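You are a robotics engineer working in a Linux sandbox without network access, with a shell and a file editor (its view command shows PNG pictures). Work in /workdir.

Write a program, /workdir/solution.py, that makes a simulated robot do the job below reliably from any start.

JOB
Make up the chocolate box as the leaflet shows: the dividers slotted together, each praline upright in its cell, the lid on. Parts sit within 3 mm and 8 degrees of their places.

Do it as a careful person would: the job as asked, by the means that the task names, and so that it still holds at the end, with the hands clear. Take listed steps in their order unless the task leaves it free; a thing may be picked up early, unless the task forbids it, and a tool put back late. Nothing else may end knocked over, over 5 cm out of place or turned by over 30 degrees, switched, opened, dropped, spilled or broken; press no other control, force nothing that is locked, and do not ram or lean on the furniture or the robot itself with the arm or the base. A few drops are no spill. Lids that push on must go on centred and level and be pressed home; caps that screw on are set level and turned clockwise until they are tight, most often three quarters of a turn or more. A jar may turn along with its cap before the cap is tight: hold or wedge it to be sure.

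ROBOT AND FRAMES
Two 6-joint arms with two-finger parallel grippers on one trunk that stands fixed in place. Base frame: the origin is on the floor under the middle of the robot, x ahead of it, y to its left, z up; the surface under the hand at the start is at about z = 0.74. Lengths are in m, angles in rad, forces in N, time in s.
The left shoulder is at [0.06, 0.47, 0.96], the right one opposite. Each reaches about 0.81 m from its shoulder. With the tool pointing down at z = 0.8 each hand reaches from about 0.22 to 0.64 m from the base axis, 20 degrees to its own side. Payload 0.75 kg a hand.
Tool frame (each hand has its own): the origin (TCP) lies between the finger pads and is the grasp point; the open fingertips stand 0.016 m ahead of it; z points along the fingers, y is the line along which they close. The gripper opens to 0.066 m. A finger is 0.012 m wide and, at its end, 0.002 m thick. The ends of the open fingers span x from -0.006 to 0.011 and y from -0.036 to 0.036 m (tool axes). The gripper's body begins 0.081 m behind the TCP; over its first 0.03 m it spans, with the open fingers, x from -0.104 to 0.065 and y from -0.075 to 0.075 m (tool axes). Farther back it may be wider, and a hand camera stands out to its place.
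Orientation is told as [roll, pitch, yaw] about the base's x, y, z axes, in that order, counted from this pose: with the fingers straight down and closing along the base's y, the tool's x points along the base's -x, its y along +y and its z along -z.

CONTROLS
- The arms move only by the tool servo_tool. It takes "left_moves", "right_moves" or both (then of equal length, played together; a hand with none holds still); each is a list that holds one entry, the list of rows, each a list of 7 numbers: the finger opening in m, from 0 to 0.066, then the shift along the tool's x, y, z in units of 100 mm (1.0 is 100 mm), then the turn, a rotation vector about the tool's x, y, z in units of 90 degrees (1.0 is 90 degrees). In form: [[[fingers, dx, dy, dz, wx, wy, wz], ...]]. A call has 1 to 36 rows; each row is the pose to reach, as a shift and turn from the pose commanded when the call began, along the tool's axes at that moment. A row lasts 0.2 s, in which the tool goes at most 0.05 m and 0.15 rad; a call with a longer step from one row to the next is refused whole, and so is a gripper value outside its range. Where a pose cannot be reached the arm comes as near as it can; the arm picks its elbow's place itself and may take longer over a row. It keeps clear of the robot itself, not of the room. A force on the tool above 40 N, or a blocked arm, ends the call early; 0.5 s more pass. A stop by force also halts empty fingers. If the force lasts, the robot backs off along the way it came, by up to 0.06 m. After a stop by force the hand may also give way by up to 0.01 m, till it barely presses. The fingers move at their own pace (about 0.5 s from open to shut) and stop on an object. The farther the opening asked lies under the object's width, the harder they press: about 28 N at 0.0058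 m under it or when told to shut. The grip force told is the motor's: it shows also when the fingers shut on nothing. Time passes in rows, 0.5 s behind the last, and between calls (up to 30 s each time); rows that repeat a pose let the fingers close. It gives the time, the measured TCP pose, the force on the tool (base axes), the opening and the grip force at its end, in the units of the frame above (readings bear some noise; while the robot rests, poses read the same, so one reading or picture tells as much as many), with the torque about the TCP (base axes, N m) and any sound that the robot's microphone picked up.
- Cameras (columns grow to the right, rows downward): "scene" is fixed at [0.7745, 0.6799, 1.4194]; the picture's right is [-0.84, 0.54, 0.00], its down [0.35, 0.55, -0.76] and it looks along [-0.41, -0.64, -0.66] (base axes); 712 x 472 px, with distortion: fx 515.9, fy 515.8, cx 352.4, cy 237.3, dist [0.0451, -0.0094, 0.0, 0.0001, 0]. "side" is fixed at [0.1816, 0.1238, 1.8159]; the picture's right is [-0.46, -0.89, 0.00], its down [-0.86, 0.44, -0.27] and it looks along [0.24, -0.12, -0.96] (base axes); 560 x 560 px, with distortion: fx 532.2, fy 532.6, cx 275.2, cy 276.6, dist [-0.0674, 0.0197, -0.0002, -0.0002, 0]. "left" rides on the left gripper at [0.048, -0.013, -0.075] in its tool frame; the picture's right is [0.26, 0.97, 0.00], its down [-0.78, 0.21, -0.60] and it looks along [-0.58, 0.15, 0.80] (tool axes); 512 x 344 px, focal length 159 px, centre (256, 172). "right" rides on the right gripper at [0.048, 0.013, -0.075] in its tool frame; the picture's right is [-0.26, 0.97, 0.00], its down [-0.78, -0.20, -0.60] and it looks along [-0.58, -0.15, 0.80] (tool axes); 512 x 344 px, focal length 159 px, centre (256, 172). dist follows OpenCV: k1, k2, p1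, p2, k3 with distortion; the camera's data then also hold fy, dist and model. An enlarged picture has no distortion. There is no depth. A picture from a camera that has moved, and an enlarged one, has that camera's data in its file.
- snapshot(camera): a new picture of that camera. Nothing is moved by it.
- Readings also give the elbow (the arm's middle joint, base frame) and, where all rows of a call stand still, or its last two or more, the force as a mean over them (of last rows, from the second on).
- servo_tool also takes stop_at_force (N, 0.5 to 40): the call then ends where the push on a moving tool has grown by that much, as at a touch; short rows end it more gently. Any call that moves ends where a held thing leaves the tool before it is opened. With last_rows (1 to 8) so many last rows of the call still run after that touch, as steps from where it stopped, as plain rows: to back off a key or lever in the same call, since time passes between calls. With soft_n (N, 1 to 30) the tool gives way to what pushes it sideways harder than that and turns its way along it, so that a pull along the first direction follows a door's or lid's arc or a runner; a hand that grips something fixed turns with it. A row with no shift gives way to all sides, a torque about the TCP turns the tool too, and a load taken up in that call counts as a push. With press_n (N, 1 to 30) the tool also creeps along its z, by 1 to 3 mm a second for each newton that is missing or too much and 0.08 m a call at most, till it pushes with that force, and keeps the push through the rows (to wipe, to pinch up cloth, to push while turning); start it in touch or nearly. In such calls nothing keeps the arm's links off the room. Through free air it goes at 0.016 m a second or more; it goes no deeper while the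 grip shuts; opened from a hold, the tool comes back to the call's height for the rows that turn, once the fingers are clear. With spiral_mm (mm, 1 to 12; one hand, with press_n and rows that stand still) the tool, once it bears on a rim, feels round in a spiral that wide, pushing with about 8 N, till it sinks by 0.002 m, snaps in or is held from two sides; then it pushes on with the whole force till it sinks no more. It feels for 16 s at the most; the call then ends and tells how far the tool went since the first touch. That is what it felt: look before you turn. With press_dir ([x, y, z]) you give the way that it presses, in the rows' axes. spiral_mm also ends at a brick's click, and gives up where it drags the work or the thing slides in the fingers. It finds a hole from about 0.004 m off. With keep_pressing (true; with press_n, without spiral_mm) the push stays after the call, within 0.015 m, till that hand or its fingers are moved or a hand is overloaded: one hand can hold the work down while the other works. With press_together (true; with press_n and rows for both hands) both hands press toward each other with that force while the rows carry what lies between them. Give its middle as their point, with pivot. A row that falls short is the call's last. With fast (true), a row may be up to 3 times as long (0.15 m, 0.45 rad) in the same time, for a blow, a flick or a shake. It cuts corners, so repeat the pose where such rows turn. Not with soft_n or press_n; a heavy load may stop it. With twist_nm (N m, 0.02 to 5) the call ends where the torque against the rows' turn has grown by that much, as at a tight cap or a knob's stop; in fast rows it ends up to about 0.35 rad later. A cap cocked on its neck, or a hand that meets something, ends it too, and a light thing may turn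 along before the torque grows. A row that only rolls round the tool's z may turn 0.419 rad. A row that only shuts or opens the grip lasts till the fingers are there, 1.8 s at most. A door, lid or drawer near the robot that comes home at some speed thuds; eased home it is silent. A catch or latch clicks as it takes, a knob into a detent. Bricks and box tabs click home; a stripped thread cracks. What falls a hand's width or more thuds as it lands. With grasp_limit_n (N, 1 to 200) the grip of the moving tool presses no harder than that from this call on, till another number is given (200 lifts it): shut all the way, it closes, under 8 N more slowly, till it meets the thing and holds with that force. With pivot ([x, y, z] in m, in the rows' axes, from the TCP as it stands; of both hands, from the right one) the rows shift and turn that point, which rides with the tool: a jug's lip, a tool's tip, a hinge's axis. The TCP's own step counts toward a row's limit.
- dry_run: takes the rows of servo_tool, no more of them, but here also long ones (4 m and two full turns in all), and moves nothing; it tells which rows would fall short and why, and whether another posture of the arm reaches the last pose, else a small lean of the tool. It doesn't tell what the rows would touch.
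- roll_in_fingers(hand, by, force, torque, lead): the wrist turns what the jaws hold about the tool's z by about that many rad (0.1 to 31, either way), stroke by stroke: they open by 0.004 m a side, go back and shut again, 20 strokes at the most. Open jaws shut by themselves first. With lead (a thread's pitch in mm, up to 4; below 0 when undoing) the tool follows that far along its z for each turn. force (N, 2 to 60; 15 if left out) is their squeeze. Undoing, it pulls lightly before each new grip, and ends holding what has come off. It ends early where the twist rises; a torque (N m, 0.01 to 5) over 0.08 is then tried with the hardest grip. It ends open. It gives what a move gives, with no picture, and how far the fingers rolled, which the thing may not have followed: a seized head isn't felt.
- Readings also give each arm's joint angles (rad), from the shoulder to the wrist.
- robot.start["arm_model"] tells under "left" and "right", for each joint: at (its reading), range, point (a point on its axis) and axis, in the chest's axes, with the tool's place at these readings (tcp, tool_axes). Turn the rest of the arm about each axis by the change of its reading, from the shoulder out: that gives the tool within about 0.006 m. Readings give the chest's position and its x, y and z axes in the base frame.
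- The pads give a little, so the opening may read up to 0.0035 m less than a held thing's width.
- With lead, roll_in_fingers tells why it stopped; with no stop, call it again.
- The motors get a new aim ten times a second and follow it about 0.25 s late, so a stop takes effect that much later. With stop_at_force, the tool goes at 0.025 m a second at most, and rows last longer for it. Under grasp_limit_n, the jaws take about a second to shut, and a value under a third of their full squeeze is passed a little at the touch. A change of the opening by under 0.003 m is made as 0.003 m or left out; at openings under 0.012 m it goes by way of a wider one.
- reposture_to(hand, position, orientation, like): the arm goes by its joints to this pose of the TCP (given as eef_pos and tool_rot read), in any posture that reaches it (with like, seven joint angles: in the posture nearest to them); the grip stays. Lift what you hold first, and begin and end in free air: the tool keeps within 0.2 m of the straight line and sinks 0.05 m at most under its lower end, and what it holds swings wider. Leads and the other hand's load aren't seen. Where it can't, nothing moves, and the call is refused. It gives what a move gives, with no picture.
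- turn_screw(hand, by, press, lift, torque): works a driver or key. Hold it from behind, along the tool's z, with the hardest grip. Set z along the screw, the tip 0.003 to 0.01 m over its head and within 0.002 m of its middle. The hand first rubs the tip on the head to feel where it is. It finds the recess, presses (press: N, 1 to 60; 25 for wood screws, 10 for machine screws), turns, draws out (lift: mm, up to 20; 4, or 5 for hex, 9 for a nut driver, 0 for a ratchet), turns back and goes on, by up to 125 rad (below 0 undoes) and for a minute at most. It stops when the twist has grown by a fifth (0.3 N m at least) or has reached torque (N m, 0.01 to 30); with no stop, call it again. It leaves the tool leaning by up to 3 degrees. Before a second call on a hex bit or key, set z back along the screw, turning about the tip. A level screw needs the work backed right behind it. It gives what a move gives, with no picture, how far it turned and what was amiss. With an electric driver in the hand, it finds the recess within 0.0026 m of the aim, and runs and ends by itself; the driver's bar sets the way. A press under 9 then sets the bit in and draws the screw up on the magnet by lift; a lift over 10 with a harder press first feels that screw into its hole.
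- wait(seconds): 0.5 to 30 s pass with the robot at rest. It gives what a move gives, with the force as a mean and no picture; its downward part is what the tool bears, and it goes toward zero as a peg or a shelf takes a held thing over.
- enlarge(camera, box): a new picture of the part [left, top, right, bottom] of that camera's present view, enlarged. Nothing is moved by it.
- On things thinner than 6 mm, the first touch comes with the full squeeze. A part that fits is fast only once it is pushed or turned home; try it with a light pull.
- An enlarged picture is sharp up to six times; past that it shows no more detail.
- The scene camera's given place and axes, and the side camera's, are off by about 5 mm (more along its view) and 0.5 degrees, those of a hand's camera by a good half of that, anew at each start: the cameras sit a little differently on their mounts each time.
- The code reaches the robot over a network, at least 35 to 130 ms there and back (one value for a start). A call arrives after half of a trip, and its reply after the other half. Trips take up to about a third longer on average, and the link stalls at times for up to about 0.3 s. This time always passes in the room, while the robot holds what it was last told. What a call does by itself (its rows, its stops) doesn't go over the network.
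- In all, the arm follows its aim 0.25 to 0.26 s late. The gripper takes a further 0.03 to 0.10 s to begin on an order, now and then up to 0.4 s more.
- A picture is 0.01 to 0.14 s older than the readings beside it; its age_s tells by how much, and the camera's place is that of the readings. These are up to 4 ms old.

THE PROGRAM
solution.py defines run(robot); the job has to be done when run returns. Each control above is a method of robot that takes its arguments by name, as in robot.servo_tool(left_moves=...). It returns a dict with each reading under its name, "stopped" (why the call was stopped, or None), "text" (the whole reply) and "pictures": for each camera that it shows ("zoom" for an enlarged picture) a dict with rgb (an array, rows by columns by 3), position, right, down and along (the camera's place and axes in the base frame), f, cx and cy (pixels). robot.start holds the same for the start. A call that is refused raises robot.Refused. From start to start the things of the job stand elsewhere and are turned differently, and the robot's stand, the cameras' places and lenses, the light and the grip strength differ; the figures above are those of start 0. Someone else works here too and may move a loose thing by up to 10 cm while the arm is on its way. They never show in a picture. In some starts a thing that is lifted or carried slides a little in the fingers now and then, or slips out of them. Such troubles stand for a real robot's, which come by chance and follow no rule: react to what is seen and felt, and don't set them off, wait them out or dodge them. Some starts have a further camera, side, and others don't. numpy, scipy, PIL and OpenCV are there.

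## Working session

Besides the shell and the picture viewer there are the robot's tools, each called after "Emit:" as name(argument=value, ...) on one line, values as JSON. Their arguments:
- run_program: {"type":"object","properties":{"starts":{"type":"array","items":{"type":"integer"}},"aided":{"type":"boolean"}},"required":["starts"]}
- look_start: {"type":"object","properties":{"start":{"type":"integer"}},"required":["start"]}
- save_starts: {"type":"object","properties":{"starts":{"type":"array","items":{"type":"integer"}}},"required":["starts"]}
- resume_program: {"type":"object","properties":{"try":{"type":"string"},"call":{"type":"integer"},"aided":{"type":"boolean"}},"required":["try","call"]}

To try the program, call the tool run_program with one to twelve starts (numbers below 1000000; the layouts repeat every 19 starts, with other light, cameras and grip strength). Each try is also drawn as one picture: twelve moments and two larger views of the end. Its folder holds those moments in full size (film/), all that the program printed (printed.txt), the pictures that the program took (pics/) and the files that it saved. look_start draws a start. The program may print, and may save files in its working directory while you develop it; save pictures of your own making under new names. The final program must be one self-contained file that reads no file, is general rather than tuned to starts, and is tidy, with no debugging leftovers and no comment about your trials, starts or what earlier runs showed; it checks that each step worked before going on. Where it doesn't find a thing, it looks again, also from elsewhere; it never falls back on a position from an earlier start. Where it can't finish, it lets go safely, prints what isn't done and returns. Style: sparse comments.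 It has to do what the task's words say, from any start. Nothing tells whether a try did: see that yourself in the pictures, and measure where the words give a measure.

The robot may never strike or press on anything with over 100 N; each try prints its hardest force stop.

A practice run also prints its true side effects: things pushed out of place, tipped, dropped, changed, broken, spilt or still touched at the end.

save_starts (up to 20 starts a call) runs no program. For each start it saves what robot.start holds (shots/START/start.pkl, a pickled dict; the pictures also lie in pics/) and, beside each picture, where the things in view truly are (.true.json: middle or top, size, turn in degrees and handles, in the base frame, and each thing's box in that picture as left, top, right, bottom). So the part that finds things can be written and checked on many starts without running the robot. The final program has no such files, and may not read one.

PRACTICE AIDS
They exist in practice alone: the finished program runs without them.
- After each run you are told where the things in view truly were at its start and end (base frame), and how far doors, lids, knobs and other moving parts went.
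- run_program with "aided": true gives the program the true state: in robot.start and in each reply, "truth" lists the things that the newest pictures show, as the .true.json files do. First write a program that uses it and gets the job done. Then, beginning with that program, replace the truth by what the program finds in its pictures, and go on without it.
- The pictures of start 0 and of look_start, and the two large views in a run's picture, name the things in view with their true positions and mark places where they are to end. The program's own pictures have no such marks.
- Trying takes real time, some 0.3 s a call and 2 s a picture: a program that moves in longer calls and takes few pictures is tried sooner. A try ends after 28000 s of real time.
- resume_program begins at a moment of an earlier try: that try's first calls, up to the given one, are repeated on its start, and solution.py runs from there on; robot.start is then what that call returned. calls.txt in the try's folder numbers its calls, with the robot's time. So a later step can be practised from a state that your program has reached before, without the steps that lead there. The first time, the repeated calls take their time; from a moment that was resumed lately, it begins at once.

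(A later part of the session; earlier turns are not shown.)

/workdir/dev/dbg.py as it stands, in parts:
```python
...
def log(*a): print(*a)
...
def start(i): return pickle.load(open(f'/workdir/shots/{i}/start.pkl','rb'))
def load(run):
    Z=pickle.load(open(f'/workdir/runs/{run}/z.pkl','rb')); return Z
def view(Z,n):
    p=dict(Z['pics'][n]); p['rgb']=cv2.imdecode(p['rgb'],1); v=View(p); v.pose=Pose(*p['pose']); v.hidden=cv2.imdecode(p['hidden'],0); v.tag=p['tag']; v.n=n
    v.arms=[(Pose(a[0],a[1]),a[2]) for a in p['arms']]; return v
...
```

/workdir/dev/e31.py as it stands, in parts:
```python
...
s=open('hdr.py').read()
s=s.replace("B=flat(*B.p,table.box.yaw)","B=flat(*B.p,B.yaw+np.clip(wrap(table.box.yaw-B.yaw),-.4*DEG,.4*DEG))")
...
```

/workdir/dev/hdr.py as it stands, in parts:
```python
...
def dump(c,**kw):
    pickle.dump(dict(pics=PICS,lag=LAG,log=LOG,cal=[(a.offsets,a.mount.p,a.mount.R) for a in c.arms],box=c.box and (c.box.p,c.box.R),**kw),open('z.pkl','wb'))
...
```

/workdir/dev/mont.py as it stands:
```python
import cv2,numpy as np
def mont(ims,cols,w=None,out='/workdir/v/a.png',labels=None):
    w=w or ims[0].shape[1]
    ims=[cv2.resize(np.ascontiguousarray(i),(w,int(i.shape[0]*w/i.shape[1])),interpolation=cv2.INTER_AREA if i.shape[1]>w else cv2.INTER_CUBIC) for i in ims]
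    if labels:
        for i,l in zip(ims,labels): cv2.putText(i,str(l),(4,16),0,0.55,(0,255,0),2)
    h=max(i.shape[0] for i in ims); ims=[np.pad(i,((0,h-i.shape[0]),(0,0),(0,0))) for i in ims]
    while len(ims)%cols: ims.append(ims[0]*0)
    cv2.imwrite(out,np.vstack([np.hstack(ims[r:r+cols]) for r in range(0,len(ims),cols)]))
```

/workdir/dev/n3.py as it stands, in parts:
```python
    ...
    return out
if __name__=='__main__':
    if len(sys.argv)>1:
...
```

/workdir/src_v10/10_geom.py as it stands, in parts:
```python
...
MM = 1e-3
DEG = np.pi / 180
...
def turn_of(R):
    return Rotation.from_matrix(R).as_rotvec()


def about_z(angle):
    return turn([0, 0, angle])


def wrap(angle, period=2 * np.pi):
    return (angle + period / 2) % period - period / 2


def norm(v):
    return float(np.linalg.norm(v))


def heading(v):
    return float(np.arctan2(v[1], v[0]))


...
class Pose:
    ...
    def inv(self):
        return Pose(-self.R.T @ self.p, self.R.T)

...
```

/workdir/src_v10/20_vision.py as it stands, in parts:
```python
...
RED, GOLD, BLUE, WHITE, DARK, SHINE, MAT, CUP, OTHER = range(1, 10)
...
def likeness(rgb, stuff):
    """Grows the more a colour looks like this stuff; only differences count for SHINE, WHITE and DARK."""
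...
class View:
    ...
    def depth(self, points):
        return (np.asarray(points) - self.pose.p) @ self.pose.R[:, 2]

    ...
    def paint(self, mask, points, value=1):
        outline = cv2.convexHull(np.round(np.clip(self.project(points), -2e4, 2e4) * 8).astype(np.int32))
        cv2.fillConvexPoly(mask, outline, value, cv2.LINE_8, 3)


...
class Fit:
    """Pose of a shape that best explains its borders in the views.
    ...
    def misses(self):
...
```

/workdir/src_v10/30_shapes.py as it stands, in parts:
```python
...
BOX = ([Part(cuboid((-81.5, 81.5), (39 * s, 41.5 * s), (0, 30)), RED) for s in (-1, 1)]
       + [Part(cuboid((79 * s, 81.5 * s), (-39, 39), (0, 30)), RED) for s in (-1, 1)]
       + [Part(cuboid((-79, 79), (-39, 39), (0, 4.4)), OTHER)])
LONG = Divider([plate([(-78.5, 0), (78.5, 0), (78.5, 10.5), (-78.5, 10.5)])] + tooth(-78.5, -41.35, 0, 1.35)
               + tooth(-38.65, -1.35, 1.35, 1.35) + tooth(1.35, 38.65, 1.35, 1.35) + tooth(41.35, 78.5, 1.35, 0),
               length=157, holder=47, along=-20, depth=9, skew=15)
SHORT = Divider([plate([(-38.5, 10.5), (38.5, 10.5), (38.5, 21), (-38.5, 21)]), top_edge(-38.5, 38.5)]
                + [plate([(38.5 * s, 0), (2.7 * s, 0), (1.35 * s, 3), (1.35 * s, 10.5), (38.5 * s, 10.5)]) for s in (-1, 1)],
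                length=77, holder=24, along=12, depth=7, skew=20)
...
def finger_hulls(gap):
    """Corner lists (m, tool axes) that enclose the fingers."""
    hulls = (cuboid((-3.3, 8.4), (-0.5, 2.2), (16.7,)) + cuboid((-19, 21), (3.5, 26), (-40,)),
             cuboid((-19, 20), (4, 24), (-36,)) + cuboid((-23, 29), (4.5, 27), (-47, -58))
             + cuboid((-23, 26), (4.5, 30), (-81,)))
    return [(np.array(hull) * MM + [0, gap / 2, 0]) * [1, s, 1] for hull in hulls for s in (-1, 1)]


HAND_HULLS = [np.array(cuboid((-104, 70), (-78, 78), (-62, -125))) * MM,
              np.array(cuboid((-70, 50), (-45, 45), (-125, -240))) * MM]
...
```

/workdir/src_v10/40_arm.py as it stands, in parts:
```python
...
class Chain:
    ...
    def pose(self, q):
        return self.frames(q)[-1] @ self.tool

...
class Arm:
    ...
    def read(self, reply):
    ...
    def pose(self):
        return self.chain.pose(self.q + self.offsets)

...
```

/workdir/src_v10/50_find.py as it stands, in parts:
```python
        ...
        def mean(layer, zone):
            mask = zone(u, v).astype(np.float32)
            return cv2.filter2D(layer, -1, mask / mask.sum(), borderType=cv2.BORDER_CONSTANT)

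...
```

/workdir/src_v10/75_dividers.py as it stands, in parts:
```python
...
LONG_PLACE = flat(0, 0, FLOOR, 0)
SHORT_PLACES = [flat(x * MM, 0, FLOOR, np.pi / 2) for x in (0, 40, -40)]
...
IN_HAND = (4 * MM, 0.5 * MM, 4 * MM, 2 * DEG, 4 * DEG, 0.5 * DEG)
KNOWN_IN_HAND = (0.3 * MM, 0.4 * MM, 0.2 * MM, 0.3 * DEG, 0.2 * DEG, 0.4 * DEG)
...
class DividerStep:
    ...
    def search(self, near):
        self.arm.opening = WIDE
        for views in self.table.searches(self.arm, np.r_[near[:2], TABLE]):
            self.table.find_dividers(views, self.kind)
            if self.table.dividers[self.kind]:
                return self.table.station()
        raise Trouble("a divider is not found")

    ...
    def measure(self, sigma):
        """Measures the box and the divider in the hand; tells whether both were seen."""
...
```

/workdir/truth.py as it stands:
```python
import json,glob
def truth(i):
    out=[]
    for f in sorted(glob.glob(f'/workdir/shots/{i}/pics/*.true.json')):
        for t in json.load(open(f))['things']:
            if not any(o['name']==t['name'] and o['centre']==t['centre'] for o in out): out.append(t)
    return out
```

View /workdir/v/a.png

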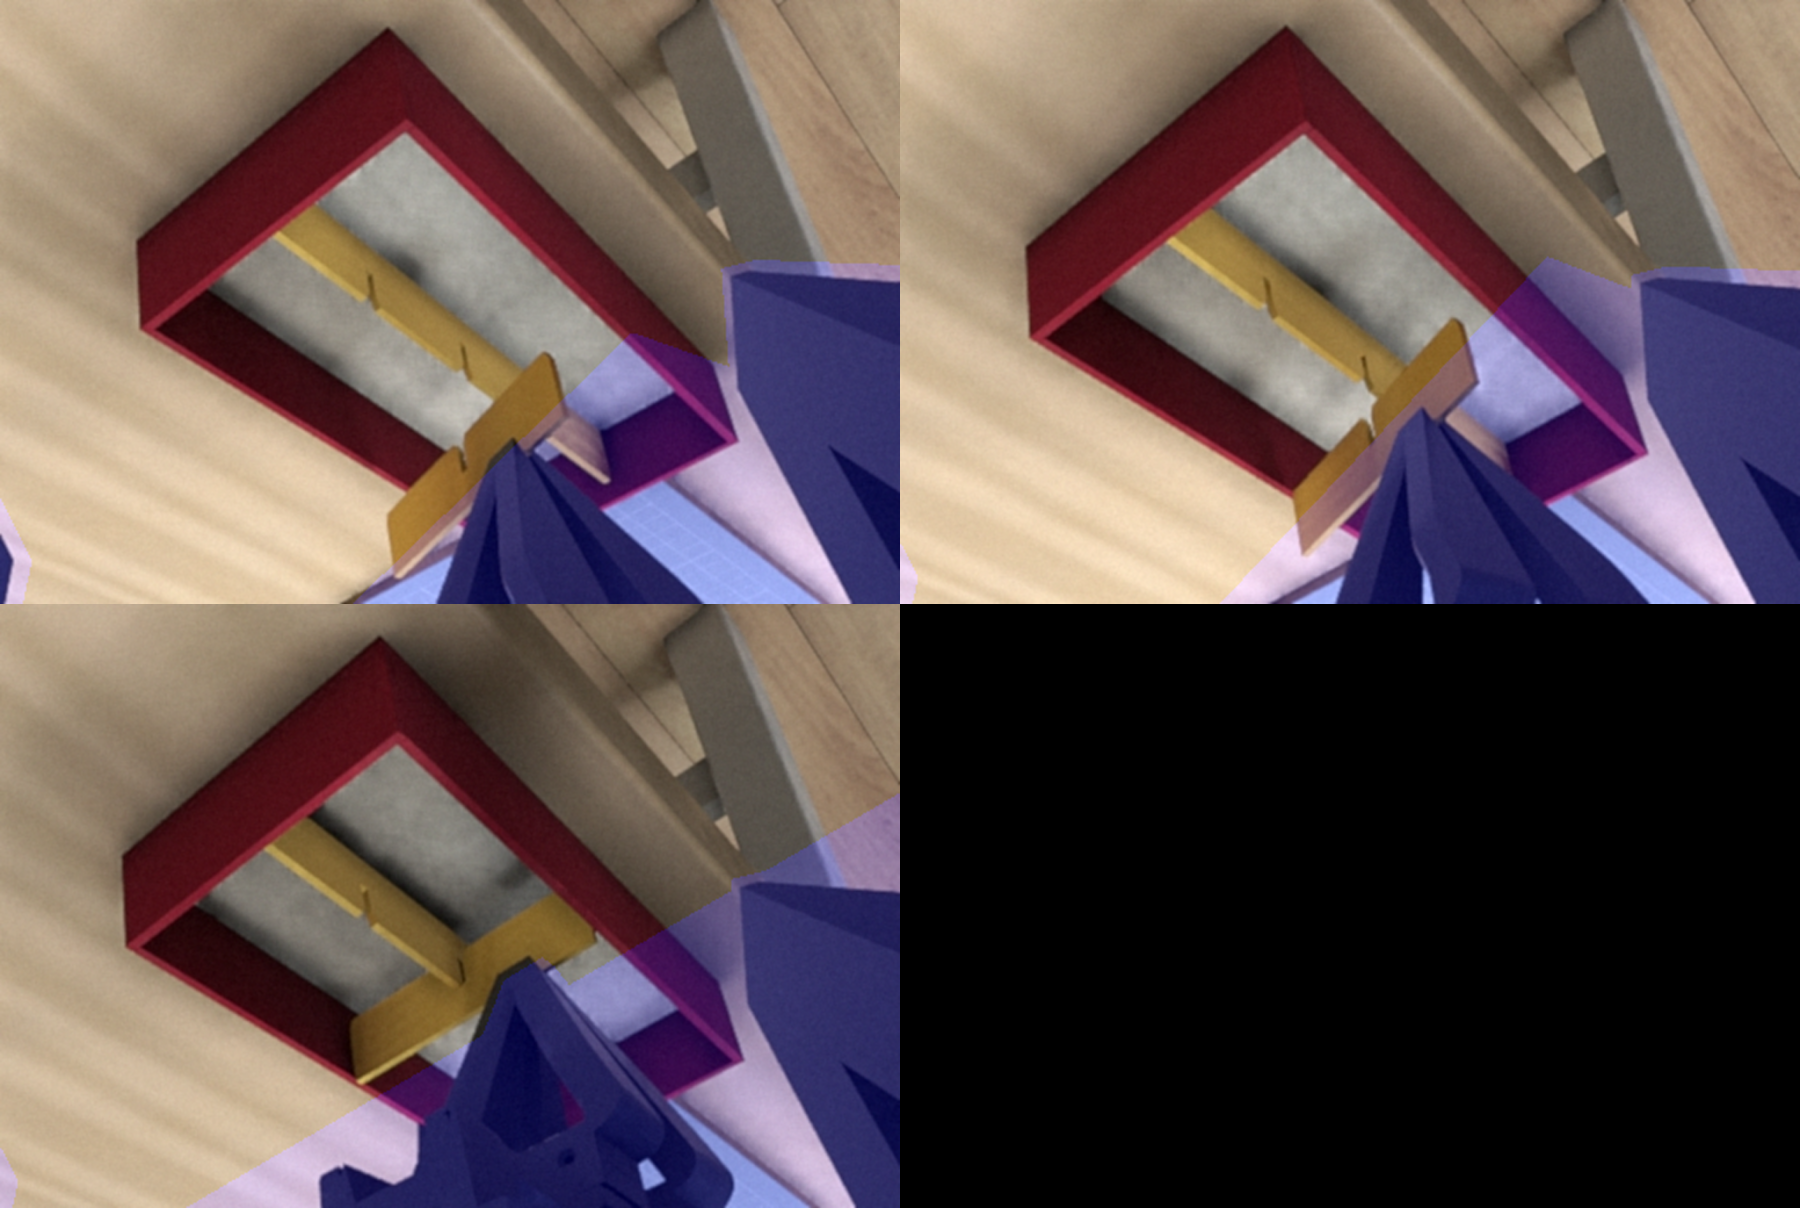

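```bash
cd /workdir/dev && cat > t_s2.py <<'EOF'
from dbg import *
Z=load('042_start172')
def V(n):
    v=view(Z,n); d=Z['pics'][n]['drawn'][-1]; v.pose=Pose(*d['pose']); return v
def item(n,k): return Pose(*Z['pics'][n]['drawn'][k]['items'][0][1:])
a,b=V(97),V(98); held=a.arms[0][0].inv@item(97,2); print(held)
a,b=V(99),V(100); hand=a.arms[0][0]; box=item(99,0)
oth=[(BOX,box),(LONG,box@LONG_PLACE)]
sig=(0.2*MM,*IN_HAND[1:])
for views in ([a,b],[a],[b]):
  for reach in ((4,),(4,2),(4,2,1)):
    f=Fit(views,SHORT,hand@held,[SHINE,GOLD],sig,reach,others=oth)
    sl,mi,no=f.misses(); k=0; out=[]
    for v,P,e,n in f.marks:
        m=mi[k:k+len(P)]; k+=len(P); out.append((v.n,len(P),np.round(np.percentile(m*1e3,[10,50,90]),2).tolist() if len(P) else None))
    print([v.n for v in views],reach,hand.inv@f.pose,round(f.share,2),out)
EOF
python3 t_s2.py
cat > t_s3.py <<'EOF'
import re,glob,numpy as np
rows=[]
for f in sorted(glob.glob('/workdir/runs/0[34]*/log.txt')+glob.glob('/workdir/runs/027*/log.txt')):
    t=open(f).read()
    for m in re.finditer(r'STEP (short divider \d|the long divider)(.*?)(?=STEP|\Z)',t,re.S):
        b=m.group(2); num=lambda s:[float(x) for x in s.split()]
        p=re.search(r'pinched \S+ <\[(.*?)\]',b)
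        if not p: continue
        b=b[p.start():]; end=re.search(r' seat \d <\[(.*?)\].*?> \[(.*?)\]',b)
        if not end: continue
        ms=[re.findall(r'fit: hand <\[(.*?)\]',s) for s in re.split(r'watch.*\n.*watch',b[:end.start()])[1:]]
        zs=[num(x[-1])[2] for x in ms if x]; xs=[num(x[-1])[0] for x in ms if x]
        if len(zs)>=3: rows.append((f.split('/')[-2],m.group(1),num(p.group(1))[2],zs[:3],num(p.group(1))[0],xs[:3],num(end.group(1))[2],num(end.group(2))[2]))
for kind in ('short','the long'):
    R=[r for r in rows if r[1].startswith(kind)]; d=np.array([[z-r[2] for z in r[3]] for r in R])
    print(kind,len(R),'dz mean',d.mean(0).round(2),'sd',d.std(0).round(2))
    for r,x in zip(R,d):
        if abs(x).max()>2.2 or abs(x[1]-x[0])>1.5: print('  ',r)
EOF
python3 t_s3.py
```

```text
<[18.1  0.5 30. ] [   0.6 -179.9   -0.2]>
[99, 100] (4,) <[18.   2.7 27.4] [ -0.6 179.7 -10.1]> 0.84 [(99, 46, [-0.08, 0.03, 0.14]), (99, 85, [-0.59, -0.03, 0.05]), (100, 49, [-1.01, 0.01, 0.54])]
[99, 100] (4, 2) <[18.2  0.8 29.4] [ -0.5 179.9  -1. ]> 0.93 [(99, 46, [-0.05, 0.05, 0.19]), (99, 45, [-0.09, 0.02, 0.07]), (100, 49, [-0.65, -0.03, 0.06])]
[99, 100] (4, 2, 1) <[18.2  0.8 29.4] [ -0.5 179.9  -0.9]> 0.76 [(99, 46, [-0.04, 0.05, 0.2]), (99, 60, [-1.27, 0.0, 0.07]), (100, 49, [-0.33, -0.05, 0.07])]
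[99] (4,) <[17.8  3.2 32.3] [ -0.9 177.3  -9.5]> 0.97 [(99, 46, [-0.06, 0.07, 0.28]), (99, 85, [-0.35, -0.02, 0.08])]
[99] (4, 2) <[18.   0.4 26.8] [   0.4 -179.5    0.8]> 0.98 [(99, 48, [-0.06, 0.04, 0.14]), (99, 44, [-0.03, 0.01, 0.06])]
[99] (4, 2, 1) <[18.1  0.4 27.5] [   0.5 -179.7    0.6]> 0.72 [(99, 47, [-0.08, 0.03, 0.14]), (99, 58, [-1.06, 0.01, 0.06])]
[100] (4,) <[18.1  0.8 29.4] [ -0.1 179.6  -0.1]> 0.87 [(100, 49, [-0.27, -0.04, 0.06])]
[100] (4, 2) <[18.1  0.8 29.4] [ -0.1 179.6  -0.1]> 0.85 [(100, 49, [-0.36, -0.04, 0.06])]
[100] (4, 2, 1) <[18.1  0.8 29.4] [ -0.1 179.6  -0.2]> 0.85 [(100, 49, [-0.35, -0.04, 0.06])]
short 279 dz mean [-0.44 -0.89 -0.91] sd [1.56 1.63 1.6 ]
   ('027_start85', 'short divider 3', 29.9, [27.6, 27.0, 26.9], 12.4, [12.4, 12.5, 12.7], 2.7, 5.2)
   ('027_start88', 'short divider 3', 29.5, [32.2, 31.0, 30.8], 12.4, [11.9, 11.4, 11.9], -0.3, 3.2)
   ('027_start89', 'short divider 2', 29.6, [31.5, 29.4, 29.1], 11.5, [8.9, 10.1, 9.9], 2.7, 3.5)
   ('027_start89', 'short divider 3', 29.1, [30.7, 29.0, 29.0], 12.4, [10.8, 10.6, 10.9], 1.0, 5.9)
   ('027_start90', 'short divider 3', 30.3, [22.9, 22.1, 22.1], 13.0, [12.5, 12.6, 13.0], 6.6, 10.1)
   ('027_start91', 'short divider 2', 30.9, [24.7, 27.8, 27.9], 12.4, [13.1, 12.8, 12.5], 4.6, 13.2)
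   ('027_start92', 'short divider 1', 29.5, [28.4, 26.8, 26.8], 12.6, [13.3, 13.4, 13.2], 3.0, 5.6)
   ('027_start92', 'short divider 3', 30.2, [31.9, 29.4, 29.5], 11.4, [5.4, 5.6, 5.7], 7.2, 12.1)
   ('027_start94', 'short divider 2', 29.4, [27.8, 26.9, 27.0], 12.8, [13.2, 13.4, 13.3], 0.6, 4.1)
   ('027_start95', 'short divider 3', 29.9, [27.2, 26.9, 26.8], 12.5, [11.9, 11.8, 11.5], 4.0, 3.6)
   ('030_start100', 'short divider 3', 30.5, [27.0, 25.8, 25.8], 12.0, [12.0, 12.0, 12.5], 5.3, 8.4)
   ('030_start102', 'short divider 2', 29.5, [32.3, 30.2, 30.0], 12.0, [10.0, 10.2, 10.7], -0.0, 3.0)
   ('030_start104', 'short divider 3', 29.8, [25.8, 24.6, 24.6], 11.8, [3.9, 4.2, 4.8], 11.2, 12.0)
   ('030_start105', 'short divider 2', 29.7, [28.6, 27.3, 27.3], 12.2, [12.1, 12.0, 12.1], 4.0, 5.4)
   ('030_start106', 'short divider 3', 30.8, [28.9, 30.5, 30.4], 12.0, [12.1, 12.1, 12.6], 2.0, 3.7)
   ('031_start110', 'short divider 2', 29.0, [23.7, 20.8, 20.8], 12.1, [12.0, 11.9, 11.9], 7.9, 18.9)
   ('031_start111', 'short divider 3', 30.5, [25.9, 25.5, 25.5], 11.9, [12.0, 12.1, 12.4], 5.6, 6.5)
   ('031_start113', 'short divider 1', 29.5, [26.8, 27.0, 27.0], 12.0, [12.3, 12.6, 12.6], 2.3, 4.8)
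   ('031_start113', 'short divider 2', 29.0, [26.2, 25.9, 26.1], 11.5, [12.0, 12.3, 12.7], 1.5, 4.1)
   ('032_start109', 'short divider 1', 29.4, [28.7, 26.5, 26.6], 11.0, [10.0, 10.1, 9.8], 2.3, 6.6)
   ('032_start110', 'short divider 1', 29.5, [29.6, 27.3, 27.6], 12.3, [14.1, 14.2, 13.9], 2.3, 6.6)
   ('032_start110', 'short divider 2', 30.0, [34.0, 32.1, 31.7], 12.6, [11.9, 12.1, 11.5], 8.2, 15.0)
   ('032_start111', 'short divider 3', 30.1, [24.4, 24.3, 24.3], 12.8, [12.3, 12.4, 12.7], 6.0, 7.9)
   ('032_start113', 'short divider 2', 29.9, [28.6, 27.3, 27.4], 12.3, [13.0, 13.4, 13.8], 1.7, 4.1)
   ('032_start114', 'short divider 3', 28.9, [27.6, 25.5, 25.5], 12.2, [12.3, 12.2, 12.0], 13.3, 14.8)
   ('033_start115', 'short divider 1', 29.6, [30.1, 26.5, 26.5], 12.5, [13.6, 13.6, 13.7], 3.0, 8.0)
   ('033_start115', 'short divider 3', 29.4, [22.7, 21.9, 22.0], 11.5, [12.0, 12.2, 11.9], 7.7, 15.0)
   ('033_start116', 'short divider 3', 31.3, [26.5, 24.9, 24.9], 11.5, [11.8, 11.9, 11.8], 5.9, 12.0)
   ('033_start119', 'short divider 3', 29.8, [31.0, 27.5, 27.6], 12.3, [12.4, 12.5, 12.3], 2.7, 6.4)
   ('033_start120', 'short divider 1', 30.0, [31.4, 29.8, 29.7], 12.4, [14.0, 14.2, 14.1], 10.0, 13.0)
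   ('034_start115', 'short divider 1', 30.7, [31.1, 27.0, 27.1], 12.5, [13.4, 13.4, 13.6], 3.7, 10.4)
   ('034_start115', 'short divider 3', 29.4, [24.0, 22.6, 22.6], 11.6, [11.5, 11.6, 11.9], 6.5, 9.5)
   ('034_start116', 'short divider 3', 30.2, [27.4, 28.0, 28.1], 11.9, [22.5, 22.5, 22.6], 5.3, 3.6)
   ('034_start119', 'short divider 1', 29.1, [31.3, 29.4, 29.5], 11.2, [10.7, 10.8, 10.8], 2.1, 3.8)
   ('034_start119', 'short divider 3', 29.5, [29.4, 27.8, 27.8], 12.6, [16.1, 16.1, 15.8], 3.3, 5.6)
   ('034_start120', 'short divider 1', 29.7, [30.6, 29.0, 28.8], 12.9, [14.8, 14.7, 14.9], 2.0, 4.1)
   ('035_start128', 'short divider 3', 30.8, [27.8, 26.8, 26.8], 11.5, [11.6, 11.5, 11.6], 4.2, 8.0)
   ('035_start129', 'short divider 2', 31.1, [25.6, 28.0, 28.1], 12.2, [12.7, 12.7, 12.6], 2.5, 7.5)
   ('035_start130', 'short divider 3', 28.8, [26.1, 25.1, 25.1], 12.9, [12.6, 12.6, 12.9], 5.3, 7.8)
   ('035_start131', 'short divider 1', 30.2, [28.4, 31.3, 30.2], 11.5, [12.3, 12.8, 13.2], 1.6, 3.6)
   ('035_start131', 'short divider 3', 29.8, [28.5, 27.1, 27.2], 12.6, [12.7, 12.7, 13.7], 3.1, 8.1)
   ('035_start132', 'short divider 2', 29.2, [27.0, 26.6, 26.7], 11.4, [12.0, 12.3, 12.2], 1.9, 5.5)
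   ('035_start134', 'short divider 1', 31.1, [30.4, 28.9, 29.4], 11.7, [10.7, 10.7, 10.3], 1.6, 4.4)
   ('036_start129', 'short divider 2', 29.9, [23.7, 25.0, 25.0], 12.3, [12.4, 12.5, 12.4], 4.5, 10.3)
   ('037_start135', 'short divider 3', 28.7, [23.6, 24.4, 24.4], 12.9, [13.1, 13.3, 13.6], 3.9, 5.7)
   ('037_start139', 'short divider 3', 29.4, [30.6, 28.1, 28.0], 12.4, [14.3, 14.5, 14.3], 2.5, 4.1)
   ('037_start142', 'short divider 3', 30.3, [29.0, 27.6, 27.6], 11.4, [11.5, 11.4, 11.4], 3.7, 5.8)
   ('040_start147', 'short divider 1', 29.8, [28.4, 24.3, 24.3], 11.3, [10.5, 10.6, 10.3], 5.0, 8.5)
   ('040_start149', 'short divider 2', 29.3, [31.9, 31.7, 31.8], 12.5, [9.8, 9.9, 10.0], 1.1, 4.8)
   ('040_start152', 'short divider 2', 30.5, [26.9, 27.3, 27.3], 11.8, [11.5, 11.7, 12.0], 4.7, 7.0)
   ('040_start153', 'short divider 1', 30.6, [30.5, 27.9, 28.0], 12.6, [13.0, 13.1, 13.1], 3.0, 7.3)
   ('040_start153', 'short divider 2', 29.0, [28.3, 26.6, 26.6], 12.5, [16.7, 16.7, 16.3], 3.7, 6.2)
   ('040_start154', 'short divider 2', 30.5, [28.5, 27.3, 27.3], 11.6, [11.4, 11.4, 11.7], 3.4, 5.7)
   ('040_start168', 'short divider 2', 30.2, [24.8, 24.1, 24.1], 12.5, [12.4, 12.4, 12.4], 6.8, 12.0)
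   ('042_start172', 'short divider 1', 30.4, [30.0, 26.1, 26.2], 12.0, [18.1, 18.0, 18.1], 3.9, 7.4)
   ('042_start172', 'short divider 2', 32.0, [26.7, 24.1, 24.1], 11.3, [11.6, 11.6, 11.5], 6.6, 10.5)
   ('042_start191', 'short divider 1', 28.9, [30.0, 27.7, 27.7], 12.0, [11.9, 11.9, 12.0], 2.3, 5.8)
the long 93 dz mean [-0.55 -0.83 -0.66] sd [1.44 1.39 1.41]
   ('027_start85', 'the long divider', 28.3, [27.7, 26.0, 26.1], -20.1, [-19.6, -19.8, -19.8], 2.3, -0.9)
   ('027_start90', 'the long divider', 32.0, [28.8, 28.3, 28.5], -20.1, [-20.2, -19.6, -20.1], 1.6, 2.3)
   ('027_start92', 'the long divider', 27.3, [26.1, 25.0, 25.1], -20.5, [-19.4, -19.5, -20.0], 2.3, -2.6)
   ('027_start94', 'the long divider', 27.3, [24.8, 23.3, 24.6], -19.8, [-17.5, -17.3, -17.6], 1.1, 2.5)
   ('027_start95', 'the long divider', 27.9, [25.2, 24.5, 24.7], -19.3, [-19.4, -19.7, -20.2], 1.9, -1.6)
   ('031_start109', 'the long divider', 28.8, [26.1, 26.3, 26.5], -21.0, [-20.0, -20.0, -20.2], 1.0, 3.6)
   ('031_start110', 'the long divider', 28.0, [30.5, 29.3, 30.3], -19.6, [-15.7, -16.7, -16.4], 1.0, 2.4)
   ('031_start111', 'the long divider', 29.8, [28.5, 27.5, 27.7], -21.6, [-20.9, -21.9, -22.2], 1.1, 2.0)
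   ('031_start113', 'the long divider', 28.4, [23.8, 24.0, 23.7], -20.4, [-17.8, -18.3, -18.4], 1.8, -0.6)
   ('033_start115', 'the long divider', 30.3, [26.9, 27.6, 27.6], -19.7, [-21.2, -21.0, -21.3], 1.9, -1.2)
   ('034_start115', 'the long divider', 31.6, [29.3, 29.0, 29.1], -19.4, [-21.3, -21.1, -21.6], 1.7, -0.7)
   ('034_start116', 'the long divider', 28.2, [25.2, 25.1, 25.2], -19.8, [-20.4, -20.1, -20.2], 2.0, -1.0)
   ('035_start123', 'the long divider', 28.2, [26.4, 25.8, 26.0], -20.2, [-19.4, -19.5, -19.5], 2.2, 2.7)
   ('035_start128', 'the long divider', 28.1, [25.6, 25.7, 26.1], -19.4, [-18.6, -18.4, -19.3], 1.9, -0.9)
   ('035_start133', 'the long divider', 28.9, [27.2, 26.4, 26.7], -20.7, [-19.0, -19.0, -19.3], 2.7, -1.5)
   ('036_start117', 'the long divider', 27.2, [27.4, 25.9, 22.7], -19.9, [-20.0, -20.6, -22.2], 0.6, 4.8)
   ('037_start135', 'the long divider', 28.2, [24.3, 25.1, 25.1], -18.7, [-19.8, -19.8, -20.2], 2.0, -0.6)
   ('037_start144', 'the long divider', 28.4, [29.0, 27.3, 28.2], -19.7, [-16.5, -17.5, -17.2], 1.6, -1.2)
   ('040_start152', 'the long divider', 27.2, [25.1, 24.8, 24.9], -20.5, [-20.1, -19.9, -20.1], 2.2, -1.0)
   ('040_start154', 'the long divider', 27.6, [25.4, 26.2, 26.4], -20.2, [-20.0, -20.0, -20.3], 2.1, -2.8)
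```

```bash
cd /workdir/dev && cat > mk_held.py <<'EOF'
# collects the in-hand measurements of all logged runs
from dbg import *
import re
out=[]
num=lambda s:[float(x) for x in s.split()]
for d in sorted(glob.glob('/workdir/runs/03[2-7]*')+glob.glob('/workdir/runs/04[02]*')):
    try: Z=pickle.load(open(d+'/z.pkl','rb'))
    except Exception: continue
    t='\n'.join(Z['log']); packed=[]
    for m in re.finditer(r'STEP (short divider \d|the long divider)(.*?)(?=STEP|\Z)',t,re.S):
        b=m.group(2); name=m.group(1)
        p=re.search(r'pinched \S+ <\[(.*?)\] \[(.*?)\]',b)
        if not p: continue
        b=b[p.start():]; end=re.search(r' seat \d <\[(.*?)\].*?> \[(.*?)\]',b)
        if not end: continue
        ns=[int(x) for x in re.findall(r'watch (\d+)',b[:end.start()])][:6]
        ms=[re.findall(r'fit: hand <\[(.*?)\]',s) for s in re.split(r'watch.*\n.*watch',b[:end.start()])[1:]]
        if len(ns)<6 or not all(ms[:3]): continue
        out.append(dict(run=d.split('/')[-1],name=name,pinch=(num(p.group(1)),num(p.group(2))),pics=[Z['pics'][n] for n in ns],ns=ns,old=[num(x[-1]) for x in ms[:3]],seat=(num(end.group(1))[2],num(end.group(2))[2]),cal=Z['cal']))
pickle.dump(out,open('held.pkl','wb')); print(len(out))
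EOF
python3 mk_held.py; ls -la held.pkl
cat > t_dark.py <<'EOF'
from dbg import *
H=pickle.load(open('held.pkl','rb')); rows=[]; seen=set(); ims=[]
for h in H:
    if h['run'] in seen or not h['name'].endswith('2'): continue
    seen.add(h['run'])
    v=view(h,3); rgb=v.rgb; v.pose=Pose(*h['pics'][3]['drawn'][-1]['pose'])
    m=np.zeros(rgb.shape[:2],np.uint8); hand,gap=v.arms[0]
    for hull in finger_hulls(gap): v.paint(m,hand@hull)
    m=cv2.erode(m,np.ones((21,21)))>0
    if m.sum()<50: continue
    b=rgb.max(-1)[m]; c=np.log((rgb[...,0]+12)/(rgb[...,2]+12))[m]
    rows.append([*np.percentile(b,[10,50,90]),np.percentile(rgb.max(-1),90),np.median(c)])
    ims.append((np.percentile(b,90),rgb[...,::-1].astype(np.uint8),h['run']))
R=np.array(rows); print(len(R)); print(np.percentile(R,[0,10,50,90,100],axis=0))
ims.sort(key=lambda x:x[0]); ims=ims[:4]+ims[-8:]
mont([i[1] for i in ims],4,w=450,labels=[i[2] for i in ims])
EOF
python3 t_dark.py
```

```text
268
-rw-r--r-- 1 agent agent 386948916 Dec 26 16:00 held.pkl
67
[[  3.    17.    23.   138.     0.05]
 [  5.    25.2   29.6  156.8    0.1 ]
 [ 10.    32.    40.   192.     0.18]
 [ 26.4   39.    47.4  219.4    0.26]
 [ 32.8   49.    54.   234.     0.35]]
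```

View /workdir/v/a.png

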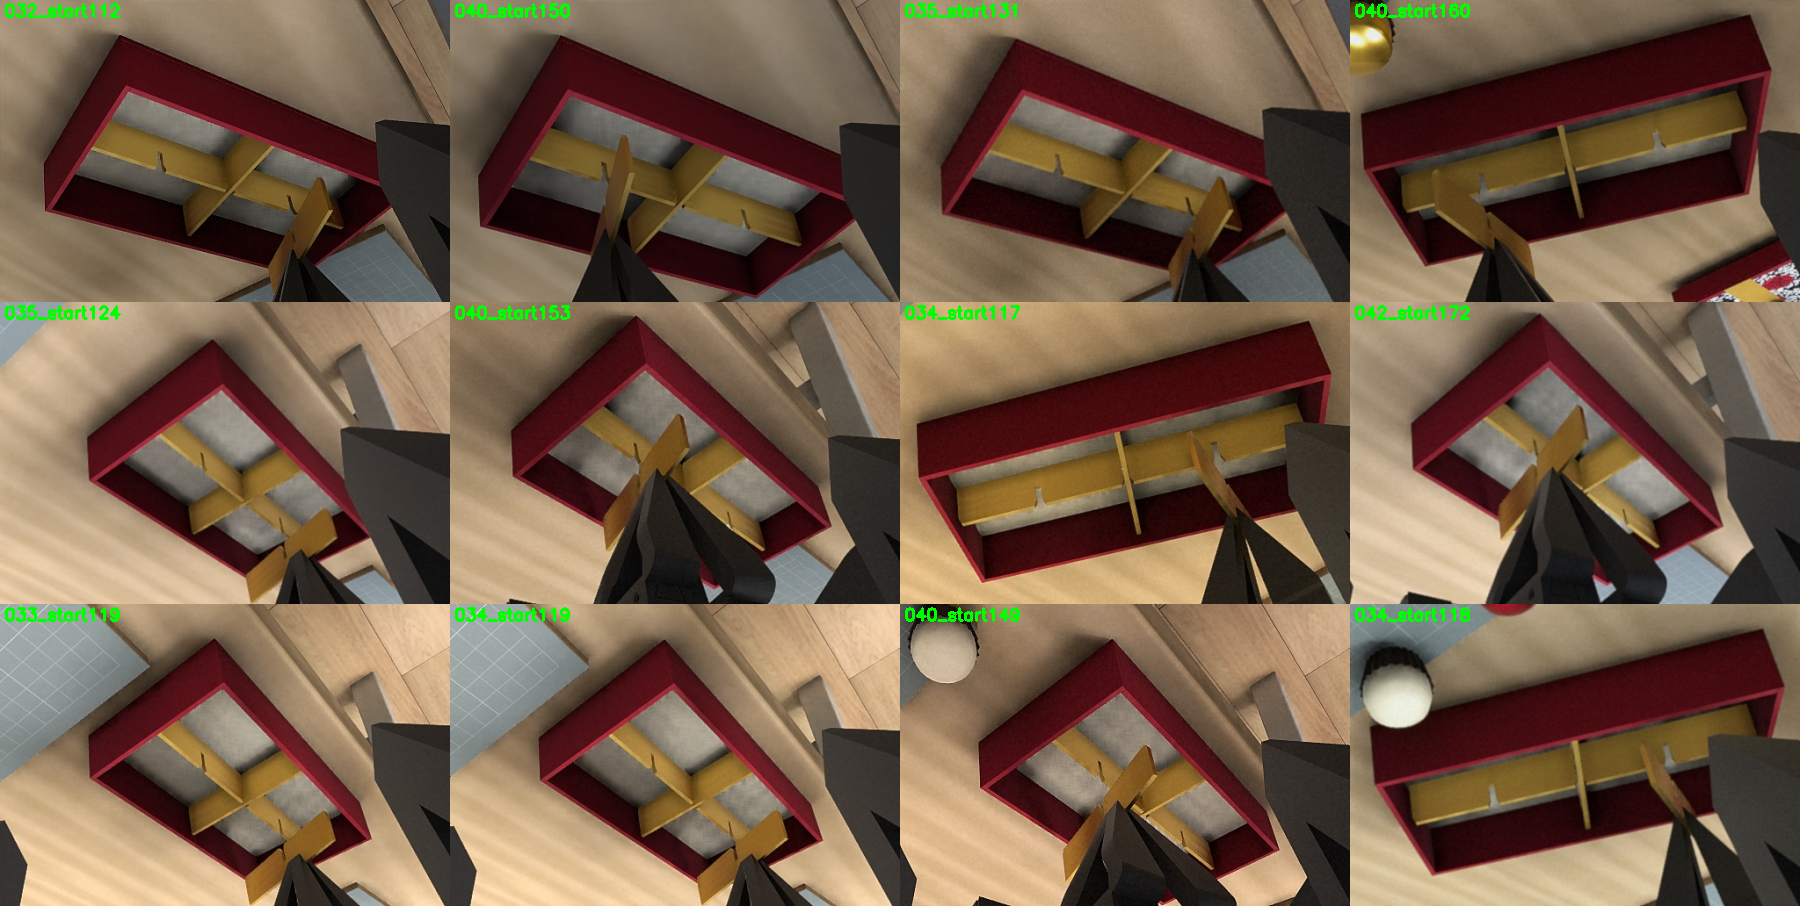

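```bash
cd /workdir/dev && cat > t_held.py <<'EOF'
from dbg import *
import dbg,types,multiprocessing as mp
cv2.setNumThreads(1)
dbg.log=lambda *a:None
H=pickle.load(open('held.pkl','rb'))
def remask(v,mode):
    m=np.zeros_like(v.hidden); own=np.zeros_like(m); hand,gap=v.arms[0]
    for hull in finger_hulls(gap)+HAND_HULLS:
        if v.depth(hand@hull).min()>0: v.paint(m,hand@hull)
    rh,rg=v.arms[1]
    for hull in finger_hulls(rg): v.paint(own,v.pose@v.mount.inv@hull)
    if mode:
        dark=((v.rgb.max(-1)<80)&(likeness(v.rgb,RED)<.5)).astype(np.uint8)
        m&=cv2.dilate(cv2.morphologyEx(dark,cv2.MORPH_OPEN,np.ones((3,3))),np.ones((7,7)))
    v.hidden=m|own
def setup(h,k,mode):
    a,b=view(h,2*k),view(h,2*k+1); a.n,b.n=h['ns'][2*k:2*k+2]
    b.pose=Pose(*h['pics'][2*k+1]['drawn'][-1]['pose']); b.mount=Pose(*h['cal'][1][1:]); remask(b,mode)
    return a,b,Pose(*h['pics'][2*k]['drawn'][0]['items'][0][1:])
def replay(h,mode,Step=None):
    n=int(h['name'][-1]) if h['name'][-1].isdigit() else 0
    T=types.SimpleNamespace(left=types.SimpleNamespace(force=0),packed=([(LONG,LONG_PLACE)]+[(SHORT,p) for p in SHORT_PLACES])[:n])
    T.contents=lambda box:[(s,box@p) for s,p in T.packed]
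    S=(Step or DividerStep)(T,SHORT if n else LONG,SHORT_PLACES[n-1] if n else LONG_PLACE); S.find_slot=lambda v:None
    p,r=h['pinch']; S.held=Pose(np.array(p)*MM*[1,0,1],np.diag([-1.,1,-1])); out=[]
    for k,sig in enumerate((IN_HAND,IN_HAND,KNOWN_IN_HAND)):
        a,b,T.box=setup(h,k,mode); T.left.pose=a.arms[0][0]; T.watch=lambda things:[a,b]
        S.measure(sig); out.append(np.r_[S.held.p*1e3,turn_of(S.held.R@np.diag([-1.,1,-1]))/DEG])
    return np.array(out)
def job(a): return replay(H[a[0]],a[1])
def report(res,idx,verbose=True):
    for kind in ('short','the long'):
        I=[k for k,i in enumerate(idx) if H[i]['name'].startswith(kind)]
        if not I: continue
        d=np.array([res[k][:,2]-H[idx[k]]['pinch'][0][2] for k in I]); R=np.array([res[k] for k in I])
        print(kind,len(I),'dz mean',d.mean(0),'sd',d.std(0),'n(<-2.5)',(d<-2.5).sum(0),'n(>2.5)',(d>2.5).sum(0),'sd z2-z1',(d[:,1]-d[:,0]).std().round(2),'sd x2-x1',(R[:,1,0]-R[:,0,0]).std().round(2),'y',R[:,1,1].mean().round(2),R[:,1,1].std().round(2),'rot sd',R[:,1,3:].std(0))
        for k,x in zip(I,d):
            h=H[idx[k]]
            if verbose and (abs(x[1])>2.5 or abs(x[1]-x[0])>1.5): print('  ',idx[k],h['run'],h['name'][-9:],h['pinch'][0][2],res[k][:,2],'x',res[k][:2,0],'pitch',res[k][:2,4],'floor says',round(h['old'][2][2]+h['seat'][0],1),h['seat'][1])
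if __name__=='__main__':
    idx=list(range(len(H)))
    for mode in map(int,sys.argv[1]):
        with mp.Pool(2) as P: res=P.map(job,[(i,mode) for i in idx])
        pickle.dump(res,open(f'held_res{mode}.pkl','wb')); print('mode',mode); report(res,idx,mode>0)
EOF
time OMP_NUM_THREADS=1 OPENBLAS_NUM_THREADS=1 python3 t_held.py 01
```

```text
mode 0
short 201 dz mean [-0.4  -0.86 -0.88] sd [1.41 1.54 1.52] n(<-2.5) [12 25 24] n(>2.5) [1 1 0] sd z2-z1 0.96 sd x2-x1 0.22 y 0.01 0.85 rot sd [0.99 1.15 0.25]
the long 67 dz mean [-0.45 -0.73 -0.52] sd [1.36 1.27 1.2 ] n(<-2.5) [3 4 3] n(>2.5) [0 0 0] sd z2-z1 0.51 sd x2-x1 1.04 y -0.51 0.72 rot sd [0.49 1.16 0.27]
mode 1
short 201 dz mean [-0.11 -0.33 -0.33] sd [1.03 0.83 0.85] n(<-2.5) [2 5 5] n(>2.5) [1 1 0] sd z2-z1 0.67 sd x2-x1 0.26 y 0.02 0.85 rot sd [0.71 0.77 0.25]
   5 032_start110 divider 1 29.5 [29.59 28.04 28.27] x [14.06 15.04] pitch [0.28 1.63] floor says 29.9 6.6
   6 032_start110 divider 2 30.0 [34.73 32.76 32.35] x [12.54 12.62] pitch [ 1.15 -0.21] floor says 39.9 15.0
   18 032_start113 divider 2 29.9 [28.55 27.28 27.35] x [13.03 13.39] pitch [-0.89 -0.06] floor says 29.1 4.1
   45 033_start120 divider 1 30.0 [31.45 29.85 29.73] x [14.06 14.24] pitch [0.48 0.02] floor says 39.7 13.0
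   77 034_start120 divider 1 29.7 [30.59 29.02 28.75] x [14.8 14.7] pitch [0.7  0.39] floor says 30.8 4.1
   114 035_start129 divider 2 31.1 [25.01 27.26 27.31] x [12.25 12.23] pitch [1.16 0.03] floor says 30.6 7.5
   121 035_start131 divider 1 30.2 [28.17 30.93 30.05] x [12.14 12.49] pitch [-1.5  -0.82] floor says 31.8 3.6
   123 035_start131 divider 3 29.8 [28.54 27.15 27.15] x [12.8  12.78] pitch [-0.92 -1.38] floor says 30.3 8.1
   126 035_start132 divider 2 29.2 [27.01 26.57 26.67] x [12.   12.26] pitch [-1.23 -0.62] floor says 28.6 5.5
   154 036_start129 divider 2 29.9 [23.55 25.76 25.76] x [12.32 12.43] pitch [0.83 1.2 ] floor says 29.5 10.3
   179 037_start139 divider 3 29.4 [30.56 28.1  28.1 ] x [14.29 14.55] pitch [0.44 0.67] floor says 30.5 4.1
the long 67 dz mean [-0.41 -0.65 -0.41] sd [1.31 1.22 1.14] n(<-2.5) [3 2 2] n(>2.5) [0 0 0] sd z2-z1 0.53 sd x2-x1 0.42 y -0.46 0.72 rot sd [0.42 1.16 0.25]
   60 034_start116 g divider 28.2 [25.69 25.49 25.57] x [-19.7  -19.58] pitch [0.41 0.45] floor says 27.2 -1.0
   160 037_start135 g divider 28.2 [24.6  25.3  25.29] x [-19.87 -19.89] pitch [ 0.48 -0.  ] floor says 27.1 -0.6
   196 037_start144 g divider 28.4 [29.01 27.3  28.2 ] x [-16.51 -17.49] pitch [0.32 0.52] floor says 29.8 -1.2
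real	1m13.190s
user	2m19.887s
sys	0m1.388s
```

```bash
cd /workdir/dev && cat > t_held2.py <<'EOF'
from t_held import *
res=pickle.load(open('held_res1.pkl','rb')); rows=[]
for h,r in zip(H,res):
    if not h['name'].startswith('short'): continue
    a,b,box=setup(h,1,0); hand=a.arms[0][0]; d=b.pose.p-hand@[0,0,.02]; d/=norm(d)
    n=hand.R[:,1]; sk=wrap(heading(n)-box.yaw,np.pi); n2=about_z(-2*sk)@n
    rows.append([abs(n@d),abs(n2@d),r[1,2]-h['pinch'][0][2],r[1,2]-r[0,2],int(h['name'][-1]),sk/DEG])
R=np.array(rows)
for lo,hi in ((0,.1),(.1,.2),(.2,.3),(.3,.45),(.45,.6),(.6,1)):
    k=(R[:,0]>=lo)&(R[:,0]<hi); print(lo,hi,k.sum(),'first',(R[k,4]==1).sum(),'dz',R[k,2].mean().round(2),R[k,2].std().round(2),'z2-z1',R[k,3].std().round(2),'other skew',R[k,1].mean().round(2))
print(np.percentile(np.maximum(R[:,0],R[:,1]),[0,5,25,50]),R[:5,5])
EOF
python3 t_held2.py
```

```text
0 0.1 7 first 3 dz 0.05 1.27 z2-z1 0.92 other skew 0.52
0.1 0.2 38 first 3 dz -0.71 1.24 z2-z1 0.81 other skew 0.44
0.2 0.3 32 first 28 dz -0.34 0.67 z2-z1 0.75 other skew 0.35
0.3 0.45 43 first 4 dz -0.1 0.65 z2-z1 0.61 other skew 0.34
0.45 0.6 56 first 29 dz -0.23 0.57 z2-z1 0.58 other skew 0.76
0.6 1 25 first 0 dz -0.47 0.61 z2-z1 0.43 other skew 0.84
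[0.29 0.31 0.38 0.53] [20.47 20.23 19.94 20.11 19.32]
```

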